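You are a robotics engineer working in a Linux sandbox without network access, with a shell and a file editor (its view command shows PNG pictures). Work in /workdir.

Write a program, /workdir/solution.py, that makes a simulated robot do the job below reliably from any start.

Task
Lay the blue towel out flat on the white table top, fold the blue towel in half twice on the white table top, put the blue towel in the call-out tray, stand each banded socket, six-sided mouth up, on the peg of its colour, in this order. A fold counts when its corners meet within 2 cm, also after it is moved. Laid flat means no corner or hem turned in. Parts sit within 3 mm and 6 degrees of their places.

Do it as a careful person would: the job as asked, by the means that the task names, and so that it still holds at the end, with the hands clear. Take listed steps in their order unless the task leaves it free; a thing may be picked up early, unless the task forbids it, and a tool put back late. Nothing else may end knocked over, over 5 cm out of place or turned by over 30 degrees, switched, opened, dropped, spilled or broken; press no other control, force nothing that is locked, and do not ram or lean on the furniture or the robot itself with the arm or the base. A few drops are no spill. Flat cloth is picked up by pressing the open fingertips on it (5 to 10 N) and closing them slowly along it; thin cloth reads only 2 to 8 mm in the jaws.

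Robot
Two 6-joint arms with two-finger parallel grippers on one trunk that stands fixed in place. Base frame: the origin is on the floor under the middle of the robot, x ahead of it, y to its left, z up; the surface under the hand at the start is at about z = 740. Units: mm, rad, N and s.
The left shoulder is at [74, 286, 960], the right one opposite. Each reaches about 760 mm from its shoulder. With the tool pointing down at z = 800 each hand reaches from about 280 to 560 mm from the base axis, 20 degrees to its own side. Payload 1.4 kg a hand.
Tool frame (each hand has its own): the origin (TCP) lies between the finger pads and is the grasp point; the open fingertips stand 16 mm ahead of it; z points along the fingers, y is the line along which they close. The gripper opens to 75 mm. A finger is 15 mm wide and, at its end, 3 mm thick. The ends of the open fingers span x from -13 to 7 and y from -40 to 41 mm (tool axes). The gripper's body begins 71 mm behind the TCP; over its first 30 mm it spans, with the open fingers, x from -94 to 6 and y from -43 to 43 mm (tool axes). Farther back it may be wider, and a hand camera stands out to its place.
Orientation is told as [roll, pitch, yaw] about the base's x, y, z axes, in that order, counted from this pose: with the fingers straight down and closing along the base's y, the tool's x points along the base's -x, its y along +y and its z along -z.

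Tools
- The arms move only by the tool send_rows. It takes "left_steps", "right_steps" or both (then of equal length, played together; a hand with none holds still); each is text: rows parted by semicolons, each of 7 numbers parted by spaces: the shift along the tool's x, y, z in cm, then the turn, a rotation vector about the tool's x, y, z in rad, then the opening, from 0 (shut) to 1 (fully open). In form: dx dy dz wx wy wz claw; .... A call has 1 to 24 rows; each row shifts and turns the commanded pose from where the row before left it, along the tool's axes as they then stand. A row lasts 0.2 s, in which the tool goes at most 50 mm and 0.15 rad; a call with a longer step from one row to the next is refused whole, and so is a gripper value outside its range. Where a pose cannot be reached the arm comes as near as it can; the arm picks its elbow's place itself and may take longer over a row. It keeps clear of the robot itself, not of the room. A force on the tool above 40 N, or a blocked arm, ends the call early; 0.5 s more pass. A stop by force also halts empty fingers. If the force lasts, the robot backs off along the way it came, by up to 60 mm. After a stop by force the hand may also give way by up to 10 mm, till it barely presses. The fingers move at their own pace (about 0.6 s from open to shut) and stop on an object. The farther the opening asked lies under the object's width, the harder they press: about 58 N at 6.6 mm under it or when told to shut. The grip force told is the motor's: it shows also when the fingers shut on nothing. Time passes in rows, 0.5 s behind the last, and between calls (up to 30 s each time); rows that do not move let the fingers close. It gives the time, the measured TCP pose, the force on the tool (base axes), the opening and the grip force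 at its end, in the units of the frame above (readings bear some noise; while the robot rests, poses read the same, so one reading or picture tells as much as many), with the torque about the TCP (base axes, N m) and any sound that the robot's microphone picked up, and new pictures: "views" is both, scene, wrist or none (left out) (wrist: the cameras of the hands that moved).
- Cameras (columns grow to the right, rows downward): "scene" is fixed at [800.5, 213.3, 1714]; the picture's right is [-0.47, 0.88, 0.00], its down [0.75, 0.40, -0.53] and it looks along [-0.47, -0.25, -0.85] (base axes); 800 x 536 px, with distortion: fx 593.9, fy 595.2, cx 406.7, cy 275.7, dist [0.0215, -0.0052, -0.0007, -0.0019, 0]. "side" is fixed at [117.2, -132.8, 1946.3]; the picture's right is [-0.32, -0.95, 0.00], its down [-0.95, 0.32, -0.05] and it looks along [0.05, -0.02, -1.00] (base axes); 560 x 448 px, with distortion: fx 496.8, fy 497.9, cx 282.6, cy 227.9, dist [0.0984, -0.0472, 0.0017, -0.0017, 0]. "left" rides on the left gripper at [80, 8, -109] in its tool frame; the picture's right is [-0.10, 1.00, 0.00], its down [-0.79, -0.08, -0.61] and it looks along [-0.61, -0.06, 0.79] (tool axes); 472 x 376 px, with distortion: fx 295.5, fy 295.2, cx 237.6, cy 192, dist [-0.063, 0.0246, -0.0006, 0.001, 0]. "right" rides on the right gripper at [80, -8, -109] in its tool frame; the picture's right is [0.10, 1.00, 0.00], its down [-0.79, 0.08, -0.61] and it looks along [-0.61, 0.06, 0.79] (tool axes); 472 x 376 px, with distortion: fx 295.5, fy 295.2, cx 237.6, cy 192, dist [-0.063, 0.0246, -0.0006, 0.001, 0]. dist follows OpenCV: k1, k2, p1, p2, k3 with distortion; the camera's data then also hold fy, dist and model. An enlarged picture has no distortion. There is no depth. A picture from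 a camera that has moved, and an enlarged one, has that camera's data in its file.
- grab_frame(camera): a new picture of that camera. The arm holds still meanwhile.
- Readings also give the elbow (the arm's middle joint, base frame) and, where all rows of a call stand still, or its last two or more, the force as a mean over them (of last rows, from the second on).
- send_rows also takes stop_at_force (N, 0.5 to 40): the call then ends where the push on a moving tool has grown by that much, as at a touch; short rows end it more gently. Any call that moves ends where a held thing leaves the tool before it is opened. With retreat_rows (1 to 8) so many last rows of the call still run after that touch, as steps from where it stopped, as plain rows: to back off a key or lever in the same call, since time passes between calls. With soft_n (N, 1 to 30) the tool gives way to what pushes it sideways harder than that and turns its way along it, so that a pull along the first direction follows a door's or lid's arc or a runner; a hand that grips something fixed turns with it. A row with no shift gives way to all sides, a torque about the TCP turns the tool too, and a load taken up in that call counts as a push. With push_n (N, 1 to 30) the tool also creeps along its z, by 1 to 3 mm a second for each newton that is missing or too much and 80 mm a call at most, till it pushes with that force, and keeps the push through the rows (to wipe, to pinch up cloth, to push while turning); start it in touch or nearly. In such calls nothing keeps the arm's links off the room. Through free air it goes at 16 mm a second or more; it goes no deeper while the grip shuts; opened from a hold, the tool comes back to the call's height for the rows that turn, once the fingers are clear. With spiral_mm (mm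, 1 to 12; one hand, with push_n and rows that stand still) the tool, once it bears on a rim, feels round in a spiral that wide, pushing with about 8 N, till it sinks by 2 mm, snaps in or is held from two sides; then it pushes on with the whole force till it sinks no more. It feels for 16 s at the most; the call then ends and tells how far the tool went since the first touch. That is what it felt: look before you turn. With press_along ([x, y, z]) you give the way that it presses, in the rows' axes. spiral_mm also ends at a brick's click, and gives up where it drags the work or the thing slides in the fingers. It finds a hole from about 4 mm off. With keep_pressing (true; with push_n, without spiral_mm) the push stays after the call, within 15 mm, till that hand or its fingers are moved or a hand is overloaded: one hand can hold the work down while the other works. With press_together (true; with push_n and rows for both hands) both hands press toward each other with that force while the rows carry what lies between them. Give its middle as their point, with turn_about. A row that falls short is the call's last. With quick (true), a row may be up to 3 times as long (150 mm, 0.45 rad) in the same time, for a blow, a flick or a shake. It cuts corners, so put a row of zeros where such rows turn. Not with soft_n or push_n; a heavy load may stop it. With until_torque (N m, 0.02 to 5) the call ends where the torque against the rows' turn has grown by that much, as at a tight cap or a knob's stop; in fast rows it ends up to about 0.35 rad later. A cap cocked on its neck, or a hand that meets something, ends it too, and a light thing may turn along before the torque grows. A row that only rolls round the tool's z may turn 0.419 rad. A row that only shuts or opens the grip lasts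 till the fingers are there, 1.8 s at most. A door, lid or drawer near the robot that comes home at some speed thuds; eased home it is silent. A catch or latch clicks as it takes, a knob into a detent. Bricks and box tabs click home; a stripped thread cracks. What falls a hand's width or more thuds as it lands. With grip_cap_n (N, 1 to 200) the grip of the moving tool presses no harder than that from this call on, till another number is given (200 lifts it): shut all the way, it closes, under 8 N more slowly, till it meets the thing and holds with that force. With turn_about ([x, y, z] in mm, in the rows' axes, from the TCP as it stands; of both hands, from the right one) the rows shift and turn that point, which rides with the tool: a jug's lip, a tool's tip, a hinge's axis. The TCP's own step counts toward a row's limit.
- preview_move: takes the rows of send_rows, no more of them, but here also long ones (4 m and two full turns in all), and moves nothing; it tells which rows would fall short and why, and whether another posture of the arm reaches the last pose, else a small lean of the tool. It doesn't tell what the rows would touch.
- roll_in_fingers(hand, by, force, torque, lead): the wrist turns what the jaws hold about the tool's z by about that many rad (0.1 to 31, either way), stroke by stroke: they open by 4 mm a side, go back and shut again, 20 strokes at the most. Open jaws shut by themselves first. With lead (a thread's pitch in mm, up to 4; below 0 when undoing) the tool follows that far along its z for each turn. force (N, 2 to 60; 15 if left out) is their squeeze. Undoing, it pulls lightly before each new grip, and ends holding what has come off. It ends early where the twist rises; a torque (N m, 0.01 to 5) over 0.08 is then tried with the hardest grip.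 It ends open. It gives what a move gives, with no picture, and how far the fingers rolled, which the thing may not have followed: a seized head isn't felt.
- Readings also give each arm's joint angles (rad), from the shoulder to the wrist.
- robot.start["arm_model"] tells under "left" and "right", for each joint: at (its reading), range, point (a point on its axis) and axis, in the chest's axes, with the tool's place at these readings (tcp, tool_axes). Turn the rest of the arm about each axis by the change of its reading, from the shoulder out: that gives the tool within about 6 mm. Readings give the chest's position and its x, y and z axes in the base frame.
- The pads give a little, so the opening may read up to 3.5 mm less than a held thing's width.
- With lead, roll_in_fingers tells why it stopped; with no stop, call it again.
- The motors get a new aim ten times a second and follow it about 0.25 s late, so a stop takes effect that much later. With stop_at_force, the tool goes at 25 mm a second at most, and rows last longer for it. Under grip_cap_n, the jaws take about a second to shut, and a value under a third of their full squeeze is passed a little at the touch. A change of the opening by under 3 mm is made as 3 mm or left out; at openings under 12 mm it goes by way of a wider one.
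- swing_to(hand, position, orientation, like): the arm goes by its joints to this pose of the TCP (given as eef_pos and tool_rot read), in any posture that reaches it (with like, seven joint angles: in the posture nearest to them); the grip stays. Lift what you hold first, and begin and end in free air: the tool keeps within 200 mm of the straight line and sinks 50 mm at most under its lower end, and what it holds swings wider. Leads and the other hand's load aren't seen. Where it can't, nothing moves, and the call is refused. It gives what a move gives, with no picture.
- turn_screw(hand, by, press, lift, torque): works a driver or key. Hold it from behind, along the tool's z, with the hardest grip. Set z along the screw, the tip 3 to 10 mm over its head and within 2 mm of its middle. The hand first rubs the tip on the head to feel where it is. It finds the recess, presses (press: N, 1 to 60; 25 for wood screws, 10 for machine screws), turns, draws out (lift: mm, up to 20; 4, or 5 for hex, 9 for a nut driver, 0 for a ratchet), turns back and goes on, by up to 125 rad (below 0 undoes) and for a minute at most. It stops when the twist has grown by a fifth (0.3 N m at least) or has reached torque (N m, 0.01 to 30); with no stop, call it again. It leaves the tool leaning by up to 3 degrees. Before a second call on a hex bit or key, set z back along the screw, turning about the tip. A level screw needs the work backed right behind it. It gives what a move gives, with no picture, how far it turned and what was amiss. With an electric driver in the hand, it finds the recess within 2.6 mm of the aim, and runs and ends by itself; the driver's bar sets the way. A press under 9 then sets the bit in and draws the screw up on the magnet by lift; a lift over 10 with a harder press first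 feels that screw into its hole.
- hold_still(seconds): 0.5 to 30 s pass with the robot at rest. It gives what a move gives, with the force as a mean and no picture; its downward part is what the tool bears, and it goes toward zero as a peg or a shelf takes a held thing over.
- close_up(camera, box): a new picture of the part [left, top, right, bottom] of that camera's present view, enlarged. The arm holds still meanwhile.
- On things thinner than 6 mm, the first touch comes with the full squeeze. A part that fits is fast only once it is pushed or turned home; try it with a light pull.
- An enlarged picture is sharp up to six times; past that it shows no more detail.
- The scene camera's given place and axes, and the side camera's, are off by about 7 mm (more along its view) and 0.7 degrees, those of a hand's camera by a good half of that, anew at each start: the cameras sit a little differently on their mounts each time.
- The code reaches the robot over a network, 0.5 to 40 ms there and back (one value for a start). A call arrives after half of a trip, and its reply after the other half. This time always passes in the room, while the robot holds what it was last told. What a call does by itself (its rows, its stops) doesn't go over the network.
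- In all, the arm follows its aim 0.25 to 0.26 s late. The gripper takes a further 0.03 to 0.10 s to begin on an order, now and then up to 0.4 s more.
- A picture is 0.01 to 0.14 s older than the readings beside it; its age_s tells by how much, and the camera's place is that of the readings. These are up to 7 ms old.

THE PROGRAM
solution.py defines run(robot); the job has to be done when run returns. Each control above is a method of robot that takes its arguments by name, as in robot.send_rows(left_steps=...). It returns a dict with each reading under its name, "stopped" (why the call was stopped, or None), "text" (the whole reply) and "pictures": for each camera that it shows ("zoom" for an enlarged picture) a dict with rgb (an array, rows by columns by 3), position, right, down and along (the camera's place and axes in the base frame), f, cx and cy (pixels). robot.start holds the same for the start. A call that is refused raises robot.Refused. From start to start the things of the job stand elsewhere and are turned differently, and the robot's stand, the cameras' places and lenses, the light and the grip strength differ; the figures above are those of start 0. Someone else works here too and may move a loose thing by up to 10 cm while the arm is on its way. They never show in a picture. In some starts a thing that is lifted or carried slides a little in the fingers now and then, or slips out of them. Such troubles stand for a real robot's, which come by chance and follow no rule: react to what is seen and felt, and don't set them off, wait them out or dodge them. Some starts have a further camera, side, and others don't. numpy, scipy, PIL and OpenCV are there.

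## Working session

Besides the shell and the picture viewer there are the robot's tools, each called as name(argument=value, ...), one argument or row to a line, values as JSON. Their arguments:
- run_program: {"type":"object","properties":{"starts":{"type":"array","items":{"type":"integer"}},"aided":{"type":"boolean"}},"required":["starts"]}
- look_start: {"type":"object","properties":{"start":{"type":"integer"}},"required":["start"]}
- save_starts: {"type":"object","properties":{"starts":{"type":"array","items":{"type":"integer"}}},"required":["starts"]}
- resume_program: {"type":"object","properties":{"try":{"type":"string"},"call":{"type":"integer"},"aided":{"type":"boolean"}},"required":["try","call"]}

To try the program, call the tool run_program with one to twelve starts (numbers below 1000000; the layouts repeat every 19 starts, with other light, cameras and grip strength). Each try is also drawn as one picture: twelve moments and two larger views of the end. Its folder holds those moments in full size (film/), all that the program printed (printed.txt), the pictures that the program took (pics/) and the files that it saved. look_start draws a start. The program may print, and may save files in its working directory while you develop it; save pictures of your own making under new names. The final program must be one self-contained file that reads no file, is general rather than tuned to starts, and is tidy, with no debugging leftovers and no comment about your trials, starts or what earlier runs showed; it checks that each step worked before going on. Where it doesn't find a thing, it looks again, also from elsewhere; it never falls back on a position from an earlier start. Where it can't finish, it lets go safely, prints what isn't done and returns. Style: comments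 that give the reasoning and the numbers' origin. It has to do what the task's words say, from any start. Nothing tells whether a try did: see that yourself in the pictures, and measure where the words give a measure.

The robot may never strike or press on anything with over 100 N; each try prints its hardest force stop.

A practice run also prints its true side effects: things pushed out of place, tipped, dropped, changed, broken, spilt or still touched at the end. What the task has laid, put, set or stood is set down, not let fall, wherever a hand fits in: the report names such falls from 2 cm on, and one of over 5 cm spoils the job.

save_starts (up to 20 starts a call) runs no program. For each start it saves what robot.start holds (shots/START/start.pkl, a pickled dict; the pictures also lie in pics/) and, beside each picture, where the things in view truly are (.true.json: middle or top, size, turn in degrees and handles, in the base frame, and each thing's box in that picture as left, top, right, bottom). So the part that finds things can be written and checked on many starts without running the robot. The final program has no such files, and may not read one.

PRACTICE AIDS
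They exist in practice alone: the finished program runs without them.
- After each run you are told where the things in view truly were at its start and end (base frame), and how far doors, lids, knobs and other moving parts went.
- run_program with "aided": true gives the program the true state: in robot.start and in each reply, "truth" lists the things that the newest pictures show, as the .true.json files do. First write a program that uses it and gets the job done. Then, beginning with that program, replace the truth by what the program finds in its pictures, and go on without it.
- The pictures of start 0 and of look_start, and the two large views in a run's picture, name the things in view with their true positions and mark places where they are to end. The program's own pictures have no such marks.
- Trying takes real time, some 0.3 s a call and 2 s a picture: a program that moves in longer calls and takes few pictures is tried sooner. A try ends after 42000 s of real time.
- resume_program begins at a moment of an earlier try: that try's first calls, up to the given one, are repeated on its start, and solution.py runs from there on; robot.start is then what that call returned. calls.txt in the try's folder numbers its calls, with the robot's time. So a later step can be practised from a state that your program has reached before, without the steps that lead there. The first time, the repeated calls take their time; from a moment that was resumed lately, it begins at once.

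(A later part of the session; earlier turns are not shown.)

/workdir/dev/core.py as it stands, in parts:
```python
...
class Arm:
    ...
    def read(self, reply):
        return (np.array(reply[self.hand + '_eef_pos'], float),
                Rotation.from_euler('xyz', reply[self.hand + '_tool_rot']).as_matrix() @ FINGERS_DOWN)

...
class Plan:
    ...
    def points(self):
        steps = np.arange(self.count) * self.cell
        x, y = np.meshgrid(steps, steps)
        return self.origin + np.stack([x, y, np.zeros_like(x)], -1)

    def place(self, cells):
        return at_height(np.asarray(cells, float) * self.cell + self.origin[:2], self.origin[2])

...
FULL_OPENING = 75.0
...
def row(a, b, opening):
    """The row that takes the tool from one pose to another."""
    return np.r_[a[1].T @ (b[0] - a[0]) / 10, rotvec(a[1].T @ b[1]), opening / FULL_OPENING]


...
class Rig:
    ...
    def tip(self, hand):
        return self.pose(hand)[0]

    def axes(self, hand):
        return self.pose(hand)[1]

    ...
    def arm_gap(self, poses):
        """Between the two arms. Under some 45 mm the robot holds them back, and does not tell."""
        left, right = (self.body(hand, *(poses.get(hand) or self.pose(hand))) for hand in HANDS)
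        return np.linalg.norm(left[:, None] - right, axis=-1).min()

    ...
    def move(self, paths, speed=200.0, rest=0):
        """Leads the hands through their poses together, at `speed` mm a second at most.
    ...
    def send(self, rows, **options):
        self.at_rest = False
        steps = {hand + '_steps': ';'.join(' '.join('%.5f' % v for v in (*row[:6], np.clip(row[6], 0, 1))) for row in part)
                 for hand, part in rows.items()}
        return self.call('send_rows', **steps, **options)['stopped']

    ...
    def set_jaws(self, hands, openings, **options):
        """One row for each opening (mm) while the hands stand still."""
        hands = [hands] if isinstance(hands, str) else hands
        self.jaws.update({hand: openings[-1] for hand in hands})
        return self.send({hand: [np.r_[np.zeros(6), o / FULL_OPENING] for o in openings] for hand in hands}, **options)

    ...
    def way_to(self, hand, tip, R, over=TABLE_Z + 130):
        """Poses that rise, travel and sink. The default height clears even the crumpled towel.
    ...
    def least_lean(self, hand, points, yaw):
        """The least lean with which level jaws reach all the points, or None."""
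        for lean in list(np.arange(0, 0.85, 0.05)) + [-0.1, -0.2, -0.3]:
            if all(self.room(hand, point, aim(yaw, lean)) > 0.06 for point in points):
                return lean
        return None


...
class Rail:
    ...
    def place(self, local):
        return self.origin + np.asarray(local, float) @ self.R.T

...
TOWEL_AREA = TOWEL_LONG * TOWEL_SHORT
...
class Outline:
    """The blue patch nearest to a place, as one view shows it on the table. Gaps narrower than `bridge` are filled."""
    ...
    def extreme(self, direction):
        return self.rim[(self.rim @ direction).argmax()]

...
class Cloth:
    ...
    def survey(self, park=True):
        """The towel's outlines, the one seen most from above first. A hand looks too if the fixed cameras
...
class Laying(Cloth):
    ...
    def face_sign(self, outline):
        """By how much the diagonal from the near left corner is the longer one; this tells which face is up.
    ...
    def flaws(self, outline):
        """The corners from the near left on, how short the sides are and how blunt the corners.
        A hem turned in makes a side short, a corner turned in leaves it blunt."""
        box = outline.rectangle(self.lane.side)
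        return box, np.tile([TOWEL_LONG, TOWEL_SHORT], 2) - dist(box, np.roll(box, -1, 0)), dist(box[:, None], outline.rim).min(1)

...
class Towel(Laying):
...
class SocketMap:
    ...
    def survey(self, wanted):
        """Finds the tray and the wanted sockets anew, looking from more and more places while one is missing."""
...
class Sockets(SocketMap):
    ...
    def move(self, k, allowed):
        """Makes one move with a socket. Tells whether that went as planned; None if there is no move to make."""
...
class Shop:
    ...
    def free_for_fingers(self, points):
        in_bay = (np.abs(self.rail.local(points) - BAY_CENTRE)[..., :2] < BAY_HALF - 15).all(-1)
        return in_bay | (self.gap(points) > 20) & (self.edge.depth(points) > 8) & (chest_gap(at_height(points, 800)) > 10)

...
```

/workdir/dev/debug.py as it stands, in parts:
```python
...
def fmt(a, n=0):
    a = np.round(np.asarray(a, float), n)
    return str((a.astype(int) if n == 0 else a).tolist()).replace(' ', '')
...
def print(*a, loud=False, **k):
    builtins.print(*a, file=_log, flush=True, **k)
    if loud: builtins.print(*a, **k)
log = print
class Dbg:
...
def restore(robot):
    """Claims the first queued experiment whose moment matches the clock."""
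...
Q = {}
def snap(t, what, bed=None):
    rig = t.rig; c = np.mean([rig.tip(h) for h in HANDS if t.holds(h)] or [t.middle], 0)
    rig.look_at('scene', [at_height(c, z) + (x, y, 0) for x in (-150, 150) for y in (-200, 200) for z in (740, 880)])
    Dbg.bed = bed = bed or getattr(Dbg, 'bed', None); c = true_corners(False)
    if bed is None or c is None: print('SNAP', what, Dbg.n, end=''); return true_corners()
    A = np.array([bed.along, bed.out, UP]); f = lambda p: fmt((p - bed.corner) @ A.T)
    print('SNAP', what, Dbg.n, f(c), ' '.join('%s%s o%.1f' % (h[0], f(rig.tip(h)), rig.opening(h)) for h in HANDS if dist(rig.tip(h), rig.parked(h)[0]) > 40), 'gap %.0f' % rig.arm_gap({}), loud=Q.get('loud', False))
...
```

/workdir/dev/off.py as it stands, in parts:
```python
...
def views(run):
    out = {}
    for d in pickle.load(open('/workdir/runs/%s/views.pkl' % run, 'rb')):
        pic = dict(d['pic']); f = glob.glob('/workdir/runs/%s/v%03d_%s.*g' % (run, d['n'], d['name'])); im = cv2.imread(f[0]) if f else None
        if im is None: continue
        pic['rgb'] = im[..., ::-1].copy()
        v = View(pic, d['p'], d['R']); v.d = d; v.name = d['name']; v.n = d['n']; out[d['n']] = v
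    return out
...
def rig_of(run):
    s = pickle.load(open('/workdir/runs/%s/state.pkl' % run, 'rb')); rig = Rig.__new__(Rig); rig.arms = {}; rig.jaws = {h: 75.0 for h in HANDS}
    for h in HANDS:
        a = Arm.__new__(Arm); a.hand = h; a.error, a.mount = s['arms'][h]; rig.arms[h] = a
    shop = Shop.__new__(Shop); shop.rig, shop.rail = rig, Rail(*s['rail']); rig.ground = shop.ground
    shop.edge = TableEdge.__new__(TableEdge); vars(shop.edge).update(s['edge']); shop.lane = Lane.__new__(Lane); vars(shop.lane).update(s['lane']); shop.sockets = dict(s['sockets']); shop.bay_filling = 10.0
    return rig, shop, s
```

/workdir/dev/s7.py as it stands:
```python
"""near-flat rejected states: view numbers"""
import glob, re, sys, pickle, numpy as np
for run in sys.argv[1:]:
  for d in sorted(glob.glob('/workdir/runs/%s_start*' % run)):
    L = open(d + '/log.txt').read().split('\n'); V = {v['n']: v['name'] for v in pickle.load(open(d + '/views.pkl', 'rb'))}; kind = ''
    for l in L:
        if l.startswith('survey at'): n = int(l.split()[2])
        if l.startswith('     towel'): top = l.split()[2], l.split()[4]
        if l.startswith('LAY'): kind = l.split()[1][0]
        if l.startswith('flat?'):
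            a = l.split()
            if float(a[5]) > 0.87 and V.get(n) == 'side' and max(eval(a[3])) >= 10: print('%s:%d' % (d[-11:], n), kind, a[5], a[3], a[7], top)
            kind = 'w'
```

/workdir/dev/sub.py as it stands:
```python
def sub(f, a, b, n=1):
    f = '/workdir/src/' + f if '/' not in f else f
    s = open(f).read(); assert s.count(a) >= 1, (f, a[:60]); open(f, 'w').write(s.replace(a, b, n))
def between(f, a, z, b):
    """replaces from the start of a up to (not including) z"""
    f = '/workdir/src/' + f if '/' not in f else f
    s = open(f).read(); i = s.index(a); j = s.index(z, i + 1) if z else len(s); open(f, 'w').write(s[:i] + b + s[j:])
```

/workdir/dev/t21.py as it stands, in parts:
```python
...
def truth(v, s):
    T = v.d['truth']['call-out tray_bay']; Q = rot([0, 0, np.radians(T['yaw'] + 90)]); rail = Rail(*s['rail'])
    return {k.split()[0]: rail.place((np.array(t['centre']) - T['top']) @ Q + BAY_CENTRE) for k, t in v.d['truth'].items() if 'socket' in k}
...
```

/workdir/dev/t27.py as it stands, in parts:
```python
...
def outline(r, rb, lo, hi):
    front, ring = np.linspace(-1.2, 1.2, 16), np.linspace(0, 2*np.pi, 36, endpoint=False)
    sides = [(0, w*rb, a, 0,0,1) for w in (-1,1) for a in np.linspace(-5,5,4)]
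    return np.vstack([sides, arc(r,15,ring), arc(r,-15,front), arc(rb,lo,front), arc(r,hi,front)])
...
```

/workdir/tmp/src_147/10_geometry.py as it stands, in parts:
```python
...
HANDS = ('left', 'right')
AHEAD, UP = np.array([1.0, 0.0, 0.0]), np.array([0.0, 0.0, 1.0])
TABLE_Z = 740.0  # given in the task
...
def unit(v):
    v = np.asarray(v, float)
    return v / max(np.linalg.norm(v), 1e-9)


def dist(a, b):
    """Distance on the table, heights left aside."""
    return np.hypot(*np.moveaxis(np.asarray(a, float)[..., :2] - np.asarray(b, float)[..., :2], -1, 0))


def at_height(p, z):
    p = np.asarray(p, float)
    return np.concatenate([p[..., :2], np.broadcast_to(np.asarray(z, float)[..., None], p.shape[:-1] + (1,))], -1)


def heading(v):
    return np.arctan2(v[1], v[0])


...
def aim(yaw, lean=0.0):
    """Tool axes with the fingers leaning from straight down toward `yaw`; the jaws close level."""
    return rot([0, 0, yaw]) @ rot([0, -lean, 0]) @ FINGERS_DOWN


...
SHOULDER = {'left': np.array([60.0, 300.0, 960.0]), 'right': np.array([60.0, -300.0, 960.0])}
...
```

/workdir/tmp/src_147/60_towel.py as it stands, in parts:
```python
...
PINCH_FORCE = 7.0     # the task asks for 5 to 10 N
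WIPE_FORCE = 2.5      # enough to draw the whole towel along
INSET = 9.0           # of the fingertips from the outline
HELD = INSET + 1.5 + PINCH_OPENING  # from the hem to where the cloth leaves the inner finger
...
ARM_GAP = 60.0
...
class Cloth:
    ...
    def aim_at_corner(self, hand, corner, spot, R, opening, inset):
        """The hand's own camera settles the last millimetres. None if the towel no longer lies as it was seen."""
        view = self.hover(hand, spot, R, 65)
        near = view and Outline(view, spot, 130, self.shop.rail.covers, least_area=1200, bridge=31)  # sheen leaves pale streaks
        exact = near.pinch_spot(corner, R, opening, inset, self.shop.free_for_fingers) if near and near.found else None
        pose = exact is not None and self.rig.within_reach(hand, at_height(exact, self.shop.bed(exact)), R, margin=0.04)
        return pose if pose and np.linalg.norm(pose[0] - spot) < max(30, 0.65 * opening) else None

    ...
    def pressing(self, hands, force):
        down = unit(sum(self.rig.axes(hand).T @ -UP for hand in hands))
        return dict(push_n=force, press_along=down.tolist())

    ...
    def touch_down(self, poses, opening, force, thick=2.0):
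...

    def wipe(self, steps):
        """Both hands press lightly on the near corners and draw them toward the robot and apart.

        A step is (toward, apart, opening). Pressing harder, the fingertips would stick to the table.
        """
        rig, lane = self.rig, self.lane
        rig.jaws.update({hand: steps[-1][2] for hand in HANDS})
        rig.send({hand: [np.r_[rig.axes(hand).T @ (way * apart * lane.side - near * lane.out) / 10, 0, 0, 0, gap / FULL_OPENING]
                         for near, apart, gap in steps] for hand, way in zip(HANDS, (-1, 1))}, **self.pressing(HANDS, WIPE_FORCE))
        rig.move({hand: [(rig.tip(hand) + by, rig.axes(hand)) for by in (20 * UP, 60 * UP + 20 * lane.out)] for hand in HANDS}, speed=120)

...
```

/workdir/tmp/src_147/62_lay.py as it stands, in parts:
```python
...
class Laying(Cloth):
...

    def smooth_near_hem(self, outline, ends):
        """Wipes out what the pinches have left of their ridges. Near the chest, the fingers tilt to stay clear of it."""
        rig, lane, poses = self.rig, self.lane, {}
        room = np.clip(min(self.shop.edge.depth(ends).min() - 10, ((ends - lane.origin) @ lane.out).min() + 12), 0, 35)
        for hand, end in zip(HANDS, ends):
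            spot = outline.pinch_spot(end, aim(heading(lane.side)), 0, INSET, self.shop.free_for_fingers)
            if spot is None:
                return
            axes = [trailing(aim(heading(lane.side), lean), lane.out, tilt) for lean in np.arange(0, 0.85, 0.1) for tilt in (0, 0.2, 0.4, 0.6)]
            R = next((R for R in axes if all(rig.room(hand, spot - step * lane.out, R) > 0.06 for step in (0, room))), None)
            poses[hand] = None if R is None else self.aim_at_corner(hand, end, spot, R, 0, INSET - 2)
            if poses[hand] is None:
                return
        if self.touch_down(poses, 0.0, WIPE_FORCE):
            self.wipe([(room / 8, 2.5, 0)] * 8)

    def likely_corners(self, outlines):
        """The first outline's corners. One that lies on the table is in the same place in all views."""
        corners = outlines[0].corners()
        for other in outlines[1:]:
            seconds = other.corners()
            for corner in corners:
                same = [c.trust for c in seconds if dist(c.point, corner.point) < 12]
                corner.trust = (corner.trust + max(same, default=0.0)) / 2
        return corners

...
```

```bash
cd /workdir; cat src/50_outline.py; sed -n 40,80p src/45_table.py
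```

```text
# ----------------------------------------------------------------------------------------------
# The towel's outline on the table
# ----------------------------------------------------------------------------------------------

TOWEL_LONG, TOWEL_SHORT = 432.0, 294.0  # measured on the flat towel
TOWEL_DIAGONAL = np.hypot(TOWEL_LONG, TOWEL_SHORT)
TOWEL_AREA = TOWEL_LONG * TOWEL_SHORT
CLOTH_Z = TABLE_Z + 2.0


def balanced(view, blur):
    """The picture's logarithm, without the colour cast that its grey parts show."""
    light = np.log(cv2.GaussianBlur(view.rgb.astype(np.float32), (0, 0), blur) + 6)
    cast = light - light[..., 2:]
    grey = (np.abs(cast) < [0.35, 0.2, 1]).all(-1) & (light[..., 1] > np.log(50))
    return light - np.median(cast[grey], 0) if grey.any() else light


def blueness(view):
    """About 0.5 on the towel, 0.25 in its sheen and 0 on the table."""
    r, g, b = np.moveaxis(balanced(view, 0.7), -1, 0)
    return np.minimum(0.55 * (b - r), 1.2 * (b - g))


class Corner:
    """A bend of the outline, with the ways that its sides run. `trust` tells how much it looks like a true corner."""

    def __init__(self, point, sides, trust):
        self.point, self.sides, self.trust = point, sides, trust


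class Outline:
    """The blue patch nearest to a place, as one view shows it on the table. Gaps narrower than `bridge` are filled."""

    def __init__(self, view, near, half, tray, least_area=8000.0, bridge=1):
        self.view = view
        self.plan = Plan(at_height(near, CLOTH_Z), half, 1.0)
        points = self.plan.points()
        values = view.sample(points, blueness(view))
        blue = cv2.morphologyEx(np.uint8((np.nan_to_num(values) > 0.17) & ~tray(points)), cv2.MORPH_OPEN, np.ones((3, 3), np.uint8))
        blue = cv2.morphologyEx(blue, cv2.MORPH_CLOSE, cv2.getStructuringElement(cv2.MORPH_ELLIPSE, (bridge, bridge)))
        patches = [c[:, 0] for c in cv2.findContours(blue, cv2.RETR_EXTERNAL, cv2.CHAIN_APPROX_NONE)[0]
                   if cv2.contourArea(c) > least_area]
        self.found = bool(patches)
        if not self.found:
            return
        patch = min(patches, key=lambda c: dist(self.plan.place(c), near).min())
        self.mask = cv2.fillPoly(np.zeros_like(blue), [patch], 1)
        self.depths = cv2.distanceTransform(np.pad(self.mask, 1), cv2.DIST_L2, 5)[1:-1, 1:-1]
        self.area = float(self.mask.sum())
        rim = self.plan.place(patch)
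        length = np.r_[0, np.cumsum(dist(rim, np.roll(rim, -1, 0)))]
        closed = np.vstack([rim, rim[:1]])
        self.rim = np.stack([np.interp(np.arange(0, length[-1], 1.05), length, c) for c in closed.T], 1)  # about 1 mm apart
        self.middle = self.plan.place(np.argwhere(self.mask).mean(0)[::-1])

    def depth(self, points):
        """How far inside the outline the points lie."""
        cells = self.plan.cells(points)
        return ndimage.map_coordinates(self.depths, [cells[..., 1], cells[..., 0]], order=1)

    def extreme(self, direction):
        return self.rim[(self.rim @ direction).argmax()]

    def corners(self, jutting=True):
        """The points that jut out, or else the notches. A true corner is a sharp right angle between
        straight hems; the end of a fold seldom is."""
        rim = ndimage.gaussian_filter1d(self.rim, 1.0, axis=0, mode='wrap')
        before, after = np.roll(rim, 22, 0) - rim, np.roll(rim, -22, 0) - rim
        angle = np.arccos(np.clip((before * after).sum(1) / np.linalg.norm(before, axis=1) / np.linalg.norm(after, axis=1), -1, 1))
        tips = np.flatnonzero((angle == ndimage.minimum_filter1d(angle, 35, mode='wrap')) & (angle < 2.5)
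                              & ((self.depth(rim + (before + after) / 3) > 0.5) == jutting))
        corners = []
        for tip in tips:
            lines = [rim[(tip + way * np.arange(5, 36)) % len(rim)] for way in (-1, 1)]
            sides = [unit(line[-8:].mean(0) - line[:8].mean(0)) for line in lines]
            bow = sum(np.cross(line - line.mean(0), side)[:, 2].std() for line, side in zip(lines, sides))
            along = np.linalg.lstsq(np.stack([sides[0], -sides[1]], 1), lines[1].mean(0) - lines[0].mean(0), rcond=None)[0]
            apex = lines[0].mean(0) + along[0] * sides[0]
            blunt = dist(apex, self.rim).min()
            skew = np.degrees(np.arcsin(np.clip(sides[0] @ sides[1], -1, 1)))
            trust = 1 / (1 + (skew / 14) ** 2 + (bow / 1.5) ** 2 + (blunt / 4) ** 2)
            corners.append(Corner(apex if blunt < 4 else rim[tip], sides, trust))
        return corners

    def dark_lines(self, start, way, along, across):
        """A strip of points, and how much each looks like a thin dark line that runs along the strip."""
        points = start + along[:, None, None] * way + across[:, None] * np.cross(UP, way)
        light = np.log(10 + np.nan_to_num(self.view.sample(points))[..., 2])
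        return points, ndimage.gaussian_filter(light, (2.5, 1.5), order=(0, 2))

    def runs_under(self, corner, held):
        """Whether the hem from a corner toward a held one passes under another. Where two hems cross,
        the outline has a notch, from which only the upper one runs on as a line."""
        def strength(notch, way):
            strips = (self.dark_lines(notch, rot(turn * UP) @ way, np.arange(10.0, 70), np.arange(-12.0, 13))[1] for turn in np.arange(-0.2, 0.21, 0.025))
            return max(strip[:, 8:-8].mean(0).max() for strip in strips)

        for notch in self.corners(jutting=False):
            back = unit(corner - notch.point)
            other, own = sorted(notch.sides, key=lambda side: side @ back)
            if own @ back > 0.95 and back @ unit(at_height(corner - held, 0)) > 0.9 and dist(notch.point, held) > 110:
                log('notch', fmt(notch.point), '%.4f %.4f' % (strength(notch.point, -own), strength(notch.point, -other)))
                return strength(notch.point, -other) > strength(notch.point, -own)
        return False

    def hem_evidence(self, corner, held):
        """The share of the way from a corner to a held one along which a hem can be followed.

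        A hem shows as the outline, or as a thin dark line where it lies on cloth; under cloth it does not show.
        """
        along, across = np.arange(0, dist(held, corner) - 110), np.arange(-60.0, 61)  # the grip crumples the rest
        points, line = self.dark_lines(corner, unit(at_height(held - corner, 0)), along, across)
        depth = self.depth(points)
        grain = np.median(np.abs(line[depth > 5])) + 1e-6 if (depth > 5).any() else 1.0
        shown = np.where(depth > 5, np.clip(line / grain / 3 - 0.7, 0, 1), depth > 0)
        best = np.where(np.abs(across) < 8, 0.0, -np.inf)
        for row in shown[:len(shown) // 4 * 4].reshape(-1, 4, len(across)).mean(1):  # the path may veer by 2 mm in 4
            best = row + ndimage.grey_dilation(best, structure=-0.12 * np.abs(np.arange(-2, 3)))
        return best.max() / (len(along) // 4)

    def sharpest_line(self, place, reach=100, inset=17, percent=99.3):
        """The steepest change of brightness, as a share a millimetre, near a place but farther in than hems may lie.
        Smooth cloth gives 0.01 to 0.02, the edge of a flap 0.04 or more."""
        points = self.plan.points()
        slope = ndimage.gaussian_gradient_magnitude(np.log(10 + np.nan_to_num(self.view.sample(points))[..., 2]), 1.5)
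        return np.percentile(np.r_[0, slope[(self.depths > inset) & (dist(points, place) < reach)]], percent)

    def rectangle(self, along):
        """Where the hems of a four-sided outline meet. The first side runs nearest to `along`, and the
        third corner lies to the left of it."""
        box = at_height(cv2.boxPoints(cv2.minAreaRect(self.rim[:, :2].astype(np.float32))), CLOTH_Z)
        if np.cross(box[1] - box[0], box[2] - box[1])[2] < 0:
            box = box[::-1]
        box = np.roll(box, -np.argmax([unit(b - a) @ along for a, b in zip(box, np.roll(box, -1, 0))]), 0)
        corners = []
        for k, corner in enumerate(box):
            ways = unit(box[k - 1] - corner), unit(box[(k + 1) % 4] - corner)
            u, v = ((self.rim - corner) @ way for way in ways)
            hems = u[(v > 20) & (v < 75) & (u < v)], v[(u > 20) & (u < 75) & (v < u)]
            corners.append(corner + sum(way * (np.median(hem) if len(hem) else 0) for way, hem in zip(ways, hems)))
        return np.array(corners)

    def pinch_spot(self, near, R, opening, inset, free):
        """The spot nearest to a point where both fingertips stand `inset` inside the cloth, or None."""
        spots = Plan(at_height(near, CLOTH_Z), 100, 2.0).points().reshape(-1, 3)
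        half = R[:, 1] * (opening + 3) / 2  # a fingertip is 3 mm thick and 15 wide
        wide = np.cross(R[:, 1], UP) * 7.5
        spots = spots[np.minimum.reduce([self.depth(spots + k * half + j * wide) for k in (-1, 0, 1) for j in (-1, 1)]) >= inset]
        behind = -R[:, 2] * 35 / -R[2, 2]  # where the fingers pass the height of a socket
        spots = spots[np.all([free(spots + k * half + j * behind) for k in (-1, 1) for j in (0, 1)], 0)]
        return spots[dist(spots, near).argmin()] if len(spots) else None

    def as_seen(self, spot, view, clear):
        """Where a hand's camera shows a spot of this outline, or None if the towel has been moved."""
        rim = ndimage.gaussian_filter1d(self.rim, 3.0, axis=0, mode='wrap')
        normals = np.cross(np.roll(rim, -4, 0) - np.roll(rim, 4, 0), UP)[::4]
        rim, normals = rim[::4], normals / np.linalg.norm(normals, axis=1, keepdims=True)
        normals *= np.sign(np.mean(self.depth(rim - 4 * normals) - self.depth(rim + 4 * normals)))
        across = np.arange(-20, 20.1, 0.5)
        lines = rim[:, None] + normals[:, None] * across[:, None]
        shown = clear(lines).all(1) & (dist(rim, view.p) < 2 * (view.p[2] - CLOTH_Z))  # flatter sights are too unsure
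        if shown.sum() < 20:
            return None
        rim, normals = rim[shown], normals[shown]
        profiles = np.nan_to_num(view.sample(lines[shown], blueness(view)))
        offset, fall = peak_of(-ndimage.gaussian_filter1d(profiles, 2.0, order=1, axis=1), across)
        found, nadir = rim + normals * offset[:, None], at_height(view.p, CLOTH_Z)
        spread = np.array([8.0, 8.0, 0.02, 0.012])  # shift, turn, and scale from an error in the camera's height

        def misfit(x):
            placed = spot + (rim - spot) @ rot([0, 0, x[2]]).T + [x[0], x[1], 0]
            return np.r_[((nadir + (placed - nadir) * (1 + x[3]) - found) * normals).sum(1) * (fall > 0.01) / 2, x / spread]

        fit = least_squares(misfit, np.zeros(4), loss='soft_l1', x_scale=spread)
        agree = (np.abs(fit.fun[:-4]) < 2) & (fall > 0.01)
        log('as_seen', fmt(fit.x, 3), len(agree), '%.2f' % agree.mean())
        return spot + [fit.x[0], fit.x[1], 0] if agree.mean() > 0.6 else None


def hanging_cloth(view):
    """The towel's tip is often as pale with sheen as the sky in a window, so pale pixels count only next to deep blue."""
    blue = blueness(view)
    return ndimage.binary_dilation(ndimage.binary_opening(blue > 0.22), iterations=14, mask=blue > 0.11)


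def lowest_point(views, held, clear_of_fingers):
    """The lowest point of the cloth that hangs from `held`, carved from a hand camera's views, or None.

    A single view gives no depth; the cloth is then taken to hang straight under the hand.
    """
    cell = 3.0
    points = Plan(at_height(held, 0), 135, cell).points() + np.arange(held[2] - 545, held[2] - 110, cell)[:, None, None, None] * UP
    cloth, seen = np.ones(points.shape[:-1], bool), 0
    for view in views:
        blue = view.sample(points, ndimage.maximum_filter(np.float32(hanging_cloth(view)), 5))
        clear = clear_of_fingers(view, points)
        cloth &= ~clear | (blue > 0.5)
        seen = seen + clear
    if len(views) == 1:
        cloth &= np.abs((points - held) @ unit(at_height(held - views[0].p, 0))) < 6
    parts, count = ndimage.label(cloth & (seen >= min(len(views), 3)), np.ones((3, 3, 3)))
    if not count:
        return None
    sizes = np.bincount(parts.ravel())
    towel = points[(parts > 0) & (sizes[parts] > 0.1 * sizes[1:].max())]
    bottom = towel[:, 2].min()
    tip = towel[towel[:, 2].argmin()]
    return at_height(towel[(towel[:, 2] < bottom + 20) & (dist(towel, tip) < 25)].mean(0), bottom + cell)
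        x, y, yaw = (a.reshape(-1, 1) for a in np.meshgrid(np.arange(195.0, 400, 10), np.arange(-450.0, 450, 10),
                                                           np.arange(-0.6, 0.61, 0.05)))
        origin = np.c_[x, y, 0 * x + CLOTH_Z]
        out, side = np.c_[np.cos(yaw), np.sin(yaw), 0 * x], np.c_[np.sin(yaw), -np.cos(yaw), 0 * x]
        near_left, far_left = origin, origin + TOWEL_SHORT * out
        near_right, far_right = near_left + TOWEL_DIAGONAL * side, far_left + TOWEL_DIAGONAL * side
        corners = np.array([near_left, far_left, near_right, far_right])
        beside = np.abs(rail.local(corners)[..., 1]).min(0) - TRAY_Y
        one_side = np.ptp(np.sign(rail.local(corners)[..., 1]), axis=0) == 0
        # The gripper's body needs 30 mm before the chest; the hem between the hands needs none.
        passing = origin + side * np.clip((CHEST[0, 1] - y) / side[:, 1:2], 0, TOWEL_DIAGONAL)
        fits = one_side & (beside > 45) & (edge.depth(corners).min(0) > 30) & (passing[:, 0] > CHEST[1, 0])
        # Held up, the towel may meet the table as far out as the tray and the left arm's 725 mm allow.
        runs = np.arange(TOWEL_SHORT, LONGEST_RUN, 5)[:, None, None]
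        depths = TOWEL_SHORT + 5 * np.cumprod((rail.tray_gap(origin + runs * out) > 25)
                                              & (dist(origin + runs * out + 15 * side, SHOULDER['left']) < 725), 0).sum(0)
        # The near corners are pinched, which takes 100 mm more of the reach than letting go does.
        strain = np.max([dist(near_left, SHOULDER['left']) + 100, dist(far_left, SHOULDER['left']),
                         dist(near_right, SHOULDER['right']) + 60, dist(far_right, SHOULDER['right']), dist(far_left, SHOULDER['right'])], 0)
        cost = np.maximum(strain, 560) + 0.1 * strain - depths + 60 * np.abs(yaw[:, 0]) + 1e4 * ~fits
        for socket in sockets:  # one that stands in the way has to be moved first
            cost = cost + 8 * (self.gap_of(socket - origin, out, side) < SOCKET_BERTH)
        best = cost.argmin()
        if not fits[best]:
            raise GiveUp('there is no room on the table to lay the towel out')
        self.origin, self.out, self.side, self.depth = origin[best], out[best], side[best], depths[best]

    @staticmethod
    def gap_of(offset, out, side):
        u, v = (offset * out).sum(-1), (offset * side).sum(-1)
        return np.hypot(u - np.clip(u, 0, TOWEL_SHORT), v - np.clip(v, 0, TOWEL_DIAGONAL))

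    def gap(self, points):
        return self.gap_of(points - self.origin, self.out, self.side)

    def place(self, out, side, height=0.0):
        return self.origin + out * self.out + side * self.side + height * UP
```

```bash
cd /workdir/dev; cat sub.py; cat ../build.sh; grep -n "def aim\b" -A8 ../src/10_geometry.py; grep -n "def trailing" -A6 ../src/10_geometry.py; python3 - <<'EOF'
from sub import *
between('62_lay.py', '    def smooth_near_hem(', '    def likely_corners(', '''    def plan_pull(self, outline, corner, along, holder, drawer):
        """The holder's pose at the corner and the drawer's as nearly `along` the side as it reaches, or None.
        Also how far the towel must first be drawn away from the chest, to make room for the holder."""
        rig, yaw = self.rig, heading(self.lane.side)
        pin = corner + 2 * INSET * unit(outline.middle - corner)
        for shift in np.outer(range(0, 51, 10), self.lane.out):
            lean = rig.least_lean(holder, [pin + shift - 8 * AHEAD + up * UP for up in (0, 60)], yaw)
            if lean is not None and self.shop.free_for_fingers(pin + shift):
                break
        else:
            return None
        spots = outline.plan.points()[::25, ::25][outline.depths[::25, ::25] > 35]
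        for spot in sorted(spots[dist(spots, pin) > 200], key=lambda spot: -unit(spot - pin) @ along):
            bearing = heading(spot - SHOULDER[drawer])
            reach = rig.least_lean(drawer, [spot + shift + 45 * unit(spot - pin) + up * UP for up in (0, 60)] + [spot], bearing)
            if reach is not None and all(rig.arm_gap({holder: (pin + shift + up * UP, aim(yaw, lean)), drawer: (spot + shift, aim(bearing, reach))})
                                         > ARM_GAP + 20 for up in (0, 65, 130)):
                return (pin + shift, aim(yaw, lean)), (spot, aim(bearing, reach)), shift
        return None

    def pull_taut(self, outline, box, side, slack):
        """A pinch can leave a ridge that is stiffer than the towel's hold on the table. So one hand pins
        a corner of the side that is short, and the other draws the cloth away from it."""
        rig, (first, second) = self.rig, ((0, 1), (1, 2), (3, 2), (0, 3))[side]
        holder, drawer = HANDS[::-1] if first == 1 else HANDS
        corner = outline.extreme(box[first] - outline.middle)
        plan = self.plan_pull(outline, corner, unit(box[second] - box[first]), holder, drawer)
        log('PULL', side, plan and [fmt(plan[0][0]), fmt(plan[1][0]), fmt(plan[2])])
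        if not plan:
            return
        pin, grip, shift = plan
        rig.move({drawer: rig.way_to(drawer, grip[0] + 60 * UP, grip[1])}, speed=240)
        if self.touch_down({drawer: grip}, 0.0, WIPE_FORCE):
            self.slide({drawer: shift}, WIPE_FORCE)
            pin = self.aim_at_corner(holder, corner + shift, *pin, 0, INSET - 2)
            if pin and self.touch_down({holder: pin}, 0.0, WIPE_FORCE):
                rig.set_jaws(holder, [0] * 6, keep_pressing=True, **self.pressing([holder], PINCH_FORCE))
                snap(self, 'pinned')
                self.slide({drawer: (slack + Q.get('more', 10)) * unit(at_height(rig.tip(drawer) - pin[0], 0))}, Q.get('force', PULL_FORCE))
                snap(self, 'pulled')
        for hand in (drawer, holder):
            if rig.tip(hand)[2] < TABLE_Z + 30:
                rig.shift(hand, 50 * UP, speed=120)

''')
sub('60_towel.py', '''    def wipe(self, steps):''', '''    def slide(self, ways, force):
        """Fingertips that press on the cloth draw it along their ways, 5 mm a row."""
        rig, count = self.rig, int(max(map(np.linalg.norm, ways.values())) / 5) + 1
        rig.send({hand: [np.r_[rig.axes(hand).T @ way / count / 10, 0, 0, 0, rig.jaws[hand] / FULL_OPENING]] * count for hand, way in ways.items()},
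                 **self.pressing(ways, force))

    def wipe(self, steps):''')
sub('60_towel.py', '''INSET = 9.0 ''', '''PULL_FORCE = 4.0      # enough to pull a ridge flat; pressing harder, the fingertips would stick to the table
INSET = 9.0 ''')
EOF
sed -n 120,130p ../src/62_lay.py
```

```text
def sub(f, a, b, n=1):
    f = '/workdir/src/' + f if '/' not in f else f
    s = open(f).read(); assert s.count(a) >= 1, (f, a[:60]); open(f, 'w').write(s.replace(a, b, n))
def between(f, a, z, b):
    """replaces from the start of a up to (not including) z"""
    f = '/workdir/src/' + f if '/' not in f else f
    s = open(f).read(); i = s.index(a); j = s.index(z, i + 1) if z else len(s); open(f, 'w').write(s[:i] + b + s[j:])
#!/bin/bash
# build.sh            -> final program;  build.sh dev/x.py -> with debug hooks and that run()
cd /workdir
if [ -z "$1" ]; then python3 dev/strip.py; else cat src/[0-9]*.py dev/debug.py "$@" > solution.py; fi
python3 -c "import ast;ast.parse(open('solution.py').read())"
cat src/[0-9]*.py > dev/core.py
python3 - <<'PY'
import ast, collections, glob
t = ast.parse(''.join(open(f).read() for f in sorted(glob.glob('/workdir/src/[0-9]*.py')))); c = collections.Counter()
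for n in t.body:
    if isinstance(n, ast.Assign): c.update(x.id for x in ast.walk(n.targets[0]) if isinstance(x, ast.Name))
    elif isinstance(n, (ast.FunctionDef, ast.ClassDef)): c[n.name] += 1
if max(c.values()) > 1: print('DUPLICATE NAMES', [k for k, v in c.items() if v > 1])
PY
58:def aim(yaw, lean=0.0):
59-    """Tool axes with the fingers leaning from straight down toward `yaw`; the jaws close level."""
60-    return rot([0, 0, yaw]) @ rot([0, -lean, 0]) @ FINGERS_DOWN
61-
62-
63-def trailing(R, forward, angle):
64-    """Tool axes tilted so that the fingers point back against the way that the hand goes."""
65-    return rot(np.cross(UP, forward) * angle) @ R
66-
63:def trailing(R, forward, angle):
64-    """Tool axes tilted so that the fingers point back against the way that the hand goes."""
65-    return rot(np.cross(UP, forward) * angle) @ R
66-
67-
68-# Link lengths and joint ranges as robot.start["arm_model"] gives them. The joints are taken as
69-# base turn, shoulder, elbow, wrist pitch, wrist yaw and roll.
        log('pressed corner', hand, fmt(corner))
        self.park([hand])

    def plan_pull(self, outline, corner, along, holder, drawer):
        """The holder's pose at the corner and the drawer's as nearly `along` the side as it reaches, or None.
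        Also how far the towel must first be drawn away from the chest, to make room for the holder."""
        rig, yaw = self.rig, heading(self.lane.side)
        pin = corner + 2 * INSET * unit(outline.middle - corner)
        for shift in np.outer(range(0, 51, 10), self.lane.out):
            lean = rig.least_lean(holder, [pin + shift - 8 * AHEAD + up * UP for up in (0, 60)], yaw)
            if lean is not None and self.shop.free_for_fingers(pin + shift):
```

```bash
cd /workdir/dev; cat > p52.py <<'EOF'
def tell(t, what):
    o = t.survey()[0]; box, short_by, blunt = t.flaws(o)
    print(what, Dbg.n, 't%.0f' % t.rig.reply['clock'], 'area %.3f' % (o.area / TOWEL_AREA), fmt(short_by), fmt(blunt), 'diag %.0f' % t.face_sign(o), 'top', Dbg.truth['blue towel']['top_z'], Dbg.truth['blue towel']['lies_open'], loud=True)
    return o, box, short_by
@guarded
def run(robot):
    rig, shop, q = restore(robot); t = Towel(shop); t.middle = t.lane.place(150, 216)
    for k in range(q.get('n', 2)):
        o, box, short_by = tell(t, 'before')
        if short_by.max() < 8: return
        t.pull_taut(o, box, short_by.argmax(), short_by.max())
    tell(t, 'after')
EOF
cd ..; ./build.sh dev/p52.py; cd dev; cat > t70.py <<'EOF'
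from off import *
import subprocess, time
cache = {}
for l in subprocess.check_output(['python3', 's7.py', '131', '147'], text=True).split('\n')[:-1]:
    run, n = l.split()[0].split(':')
    if run not in cache: cache = {run: (views(run), rig_of(run))}
    V, (rig, shop, s) = cache[run]; t = Towel(shop); lane = t.lane; A = np.array([lane.out, lane.side])
    o = Outline(V[int(n)], lane.place(150, 216), 440, shop.rail.covers); box, short_by, blunt = t.flaws(o); side = short_by.argmax()
    first, second = ((0, 1), (1, 2), (3, 2), (0, 3))[side]; holder, drawer = HANDS[::-1] if first == 1 else HANDS
    corner = o.extreme(box[first] - o.middle); t0 = time.time()
    p = t.plan_pull(o, corner, unit(box[second] - box[first]), holder, drawer)
    print(run[:3], run[-2:], n, 'side', side, 'corner', fmt(corner[:2]), fmt(A @ (corner - lane.origin)), p and ('pin lean %.2f' % np.arccos(-p[0][1][2, 2]), 'draw', fmt(A @ (p[1][0] - corner)), '%.2f' % np.arccos(-p[1][1][2, 2]), 'shift %.0f' % np.linalg.norm(p[2])), '%.1fs' % (time.time() - t0))
EOF
python3 t70.py
```

```text
131 57 188 side 3 corner [225,-135] [30,-4] ('pin lean 0.00', 'draw', '[255,216]', '0.05', 'shift 10') 0.0s
131 57 684 side 1 corner [261,-555] [45,418] ('pin lean 0.00', 'draw', '[223,-356]', '0.60', 'shift 0') 0.1s
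131 83 343 side 1 corner [127,-574] [-27,409] ('pin lean 0.00', 'draw', '[273,-338]', '0.80', 'shift 0') 0.1s
131 83 361 side 1 corner [119,-570] [-35,405] ('pin lean 0.00', 'draw', '[259,-307]', '0.80', 'shift 0') 0.1s
131 83 363 side 1 corner [118,-568] [-37,403] ('pin lean 0.00', 'draw', '[260,-305]', '0.80', 'shift 0') 0.1s
131 83 445 side 3 corner [179,-159] [-17,-9] None 0.0s
131 83 447 side 3 corner [179,-159] [-17,-9] None 0.0s
131 83 455 side 3 corner [180,-159] [-16,-10] None 0.0s
131 83 463 side 3 corner [180,-159] [-16,-10] None 0.0s
131 83 666 side 3 corner [202,-160] [6,-11] ('pin lean 0.15', 'draw', '[223,158]', '0.00', 'shift 50') 0.0s
131 83 684 side 3 corner [191,-151] [-6,-19] None 0.0s
147 38 361 side 1 corner [214,-563] [-3,424] ('pin lean 0.00', 'draw', '[244,-338]', '0.60', 'shift 0') 0.1s
147 41 226 side 0 corner [197,-171] [1,-9] ('pin lean 0.40', 'draw', '[49,376]', '0.00', 'shift 40') 0.0s
147 41 228 side 0 corner [197,-171] [1,-9] ('pin lean 0.40', 'draw', '[49,376]', '0.00', 'shift 40') 0.0s
147 41 237 side 0 corner [197,-171] [1,-9] ('pin lean 0.40', 'draw', '[49,376]', '0.00', 'shift 40') 0.0s
147 41 455 side 1 corner [143,-599] [-10,423] ('pin lean 0.00', 'draw', '[256,-352]', '0.80', 'shift 0') 0.1s
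147 41 474 side 1 corner [131,-595] [-22,420] ('pin lean 0.00', 'draw', '[268,-349]', '0.80', 'shift 0') 0.1s
147 41 505 side 1 corner [140,-591] [-13,414] ('pin lean 0.00', 'draw', '[234,-341]', '0.75', 'shift 0') 0.1s
147 41 507 side 1 corner [140,-591] [-13,414] ('pin lean 0.00', 'draw', '[234,-341]', '0.75', 'shift 0') 0.1s
147 41 542 side 1 corner [150,-606] [-3,428] ('pin lean 0.00', 'draw', '[224,-355]', '0.75', 'shift 0') 0.1s
147 41 544 side 1 corner [149,-605] [-3,427] ('pin lean 0.00', 'draw', '[225,-354]', '0.75', 'shift 0') 0.1s
147 43 268 side 1 corner [159,-666] [-36,416] ('pin lean 0.00', 'draw', '[196,-360]', '0.75', 'shift 0') 0.1s
147 43 287 side 1 corner [131,-660] [-64,410] ('pin lean 0.00', 'draw', '[224,-354]', '0.75', 'shift 0') 0.1s
147 43 289 side 1 corner [132,-661] [-63,411] ('pin lean 0.00', 'draw', '[248,-355]', '0.80', 'shift 0') 0.1s
147 43 320 side 0 corner [180,-249] [-15,-1] None 0.0s
147 43 322 side 0 corner [179,-250] [-16,0] None 0.0s
147 43 452 side 3 corner [196,-252] [1,2] ('pin lean 0.50', 'draw', '[234,304]', '0.20', 'shift 40') 0.1s
147 49 166 side 1 corner [238,-437] [43,437] ('pin lean 0.00', 'draw', '[217,-181]', '0.80', 'shift 0') 0.0s
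147 49 618 side 1 corner [238,-406] [43,406] ('pin lean 0.00', 'draw', '[192,-150]', '0.75', 'shift 0') 0.0s
147 50 394 side 3 corner [185,12] [-10,-12] ('pin lean 0.00', 'draw', '[245,93]', '0.15', 'shift 50') 0.0s
147 50 537 side 1 corner [162,-390] [-33,390] None 0.0s
147 50 546 side 1 corner [164,-391] [-31,391] None 0.0s
147 57 254 side 1 corner [247,-564] [30,426] ('pin lean 0.00', 'draw', '[211,-341]', '0.60', 'shift 0') 0.1s
147 57 256 side 1 corner [246,-564] [29,426] ('pin lean 0.00', 'draw', '[212,-341]', '0.60', 'shift 0') 0.1s
147 57 288 side 1 corner [237,-554] [22,416] ('pin lean 0.00', 'draw', '[246,-354]', '0.60', 'shift 0') 0.1s
147 57 307 side 1 corner [207,-561] [-9,421] ('pin lean 0.00', 'draw', '[197,-263]', '0.75', 'shift 0') 0.1s
147 57 309 side 1 corner [207,-561] [-9,421] ('pin lean 0.00', 'draw', '[197,-263]', '0.75', 'shift 0') 0.1s
147 57 507 side 1 corner [229,-564] [12,425] ('pin lean 0.00', 'draw', '[229,-340]', '0.60', 'shift 0') 0.1s
147 57 526 side 1 corner [211,-570] [-5,430] ('pin lean 0.00', 'draw', '[247,-345]', '0.60', 'shift 0') 0.1s
147 57 528 side 1 corner [212,-571] [-4,431] ('pin lean 0.00', 'draw', '[246,-346]', '0.60', 'shift 0') 0.1s
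147 57 678 side 1 corner [257,-562] [40,425] ('pin lean 0.00', 'draw', '[227,-363]', '0.60', 'shift 0') 0.1s
147 83 608 side 1 corner [147,-580] [-7,413] ('pin lean 0.00', 'draw', '[231,-315]', '0.80', 'shift 0') 0.0s
147 83 610 side 1 corner [146,-579] [-8,412] ('pin lean 0.00', 'draw', '[231,-314]', '0.80', 'shift 0') 0.0s
147 89 344 side 1 corner [183,-647] [-12,437] ('pin lean 0.00', 'draw', '[222,-356]', '0.80', 'shift 0') 0.1s
147 89 363 side 1 corner [173,-643] [-22,433] ('pin lean 0.00', 'draw', '[232,-352]', '0.80', 'shift 0') 0.1s
147 89 525 side 3 corner [178,-194] [-17,-16] None 0.0s
147 89 527 side 3 corner [171,-199] [-24,-11] None 0.0s
```

```bash
cd /workdir/dev; cat > s8.py <<'EOF'
import glob, re, sys, pickle, numpy as np
rows = []
for run in sys.argv[1:]:
  for d in sorted(glob.glob('/workdir/runs/%s_start*' % run)):
    L = open(d + '/log.txt').read().split('\n'); lane = pickle.load(open(d + '/state.pkl', 'rb'))['lane']; A = np.array([lane['side'], lane['out']]); k = 0; dg = None
    for l in L:
        if l.startswith('     towel'): c = np.array(eval(l.split()[1]), float)
        if l.startswith('diagonals'): dg = float(l.split()[1])
        if l.startswith('LAY inward'): k += 1; new = True
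        if l.startswith('flat?') and k and new and float(l.split()[5]) > 0.93:
            q = (c - c.mean(0)) @ A.T; o = [int(np.argmax(q @ w)) for w in ((-1, -1), (1, -1), (1, 1), (-1, 1))]; new = False
            rows.append(('gB'[o[0] % 2], k, '%s seen %s true %.0f z%s %s' % (d[-11:], dg, np.linalg.norm(c[o[0]] - c[o[2]]) - np.linalg.norm(c[o[1]] - c[o[3]]), (c[o, 2] - c[:, 2].min()).astype(int), ' '.join(re.findall(r'\[\S+\]', l)))))
        if l.startswith('flat?'): dg = None
for r in sorted(rows):
    if r[0] == 'B': print(*r)
print('good: NL blunt', [eval(r[2].split()[-1])[0] for r in rows if r[0] == 'g'])
EOF
python3 s8.py 124 131 147
```

```text
B 1 124_start19 seen -22.5 true -25 z[13  0  1  0] [-2,5,9,3] [12,1,3,4]
B 1 124_start20 seen -15.5 true -15 z[0 0 0 0] [-1,13,-1,3] [4,2,3,4]
B 1 124_start25 seen -11.3 true -15 z[0 0 0 0] [-3,24,1,20] [1,2,3,0]
B 1 124_start27 seen -13.1 true -14 z[10  0  0  0] [-2,4,5,2] [4,1,5,3]
B 1 124_start29 seen -24.9 true -20 z[0 2 8 0] [3,2,-3,4] [9,0,8,2]
B 1 124_start32 seen -9.1 true -14 z[11  0  0 12] [-1,16,0,27] [8,5,6,7]
B 1 124_start37 seen 3.2 true 1 z[0 0 8 0] [-5,2,-2,0] [1,2,2,1]
B 1 131_start40 seen -9.5 true -8 z[ 5  5 13  0] [-9,-1,-4,1] [0,0,1,5]
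B 1 131_start42 seen -4.7 true -15 z[13  0 11  0] [6,26,-9,-8] [13,11,11,2]
B 1 131_start57 seen -13.6 true -16 z[5 0 3 0] [-1,0,-1,21] [2,2,5,2]
B 1 131_start72 seen -16.3 true -21 z[14  0  0  0] [-4,1,5,-2] [11,2,6,2]
B 1 131_start83 seen -23.0 true -40 z[ 0  0 13  0] [-1,4,4,0] [16,2,12,4]
B 1 131_start89 seen -15.0 true -15 z[2 1 0 3] [-3,5,7,1] [1,2,5,1]
B 1 147_start38 seen -13.0 true -15 z[3 0 0 0] [4,6,3,1] [2,3,9,1]
B 1 147_start43 seen -23.7 true -27 z[ 0  0 11  1] [3,4,3,9] [4,2,11,4]
B 1 147_start48 seen None true -44 z[3 0 0 0] [2,7,4,9] [5,4,19,2]
B 1 147_start49 seen -10.7 true -13 z[1 0 0 2] [-1,28,-1,2] [0,4,5,1]
B 1 147_start57 seen -4.1 true -4 z[2 0 0 0] [-3,2,2,0] [1,2,6,3]
B 1 147_start83 seen None true -30 z[ 3  0 12  0] [6,6,4,9] [6,1,12,4]
B 2 124_start30 seen -10.3 true -23 z[0 2 0 0] [0,7,3,1] [13,3,5,5]
B 2 124_start33 seen -8.8 true -16 z[13  0 11  0] [4,2,3,3] [4,1,4,5]
B 2 147_start40 seen -2.0 true -1 z[3 0 0 0] [-12,-2,-11,5] [1,2,1,1]
B 2 147_start41 seen 0.6 true 2 z[0 0 0 0] [13,0,0,2] [2,4,2,5]
B 2 147_start44 seen 5.9 true 5 z[0 0 0 0] [-2,1,5,1] [0,3,1,6]
B 2 147_start47 seen -7.8 true 0 z[0 0 1 0] [-6,5,-12,9] [7,3,2,7]
B 3 131_start40 seen -6.7 true -1 z[4 5 8 0] [-9,3,-6,3] [1,1,0,2]
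B 3 131_start57 seen -21.5 true -28 z[15  0  0  0] [-2,2,5,5] [13,0,5,1]
B 5 131_start40 seen -14.2 true -9 z[4 6 9 0] [-9,2,-8,28] [2,1,1,3]
B 7 124_start37 seen -38.6 true -51 z[21  0  0  0] [-2,4,0,27] [14,1,4,1]
B 7 147_start57 seen None true -21 z[22  0  0  0] [-1,28,2,3] [14,2,7,3]
B 8 124_start37 seen -22.5 true -44 z[15  0 10  1] [-5,4,0,1] [18,1,0,0]
good: NL blunt [0, 1, 0, 2, 1, 0, 1, 1, 1, 1, 1, 1, 1, 1, 1, 4, 1, 4, 2, 2, 1, 1, 0, 1, 1, 1, 1, 0, 4, 1, 2, 2, 1, 1, 4, 5, 5, 5, 1, 1, 0]
```

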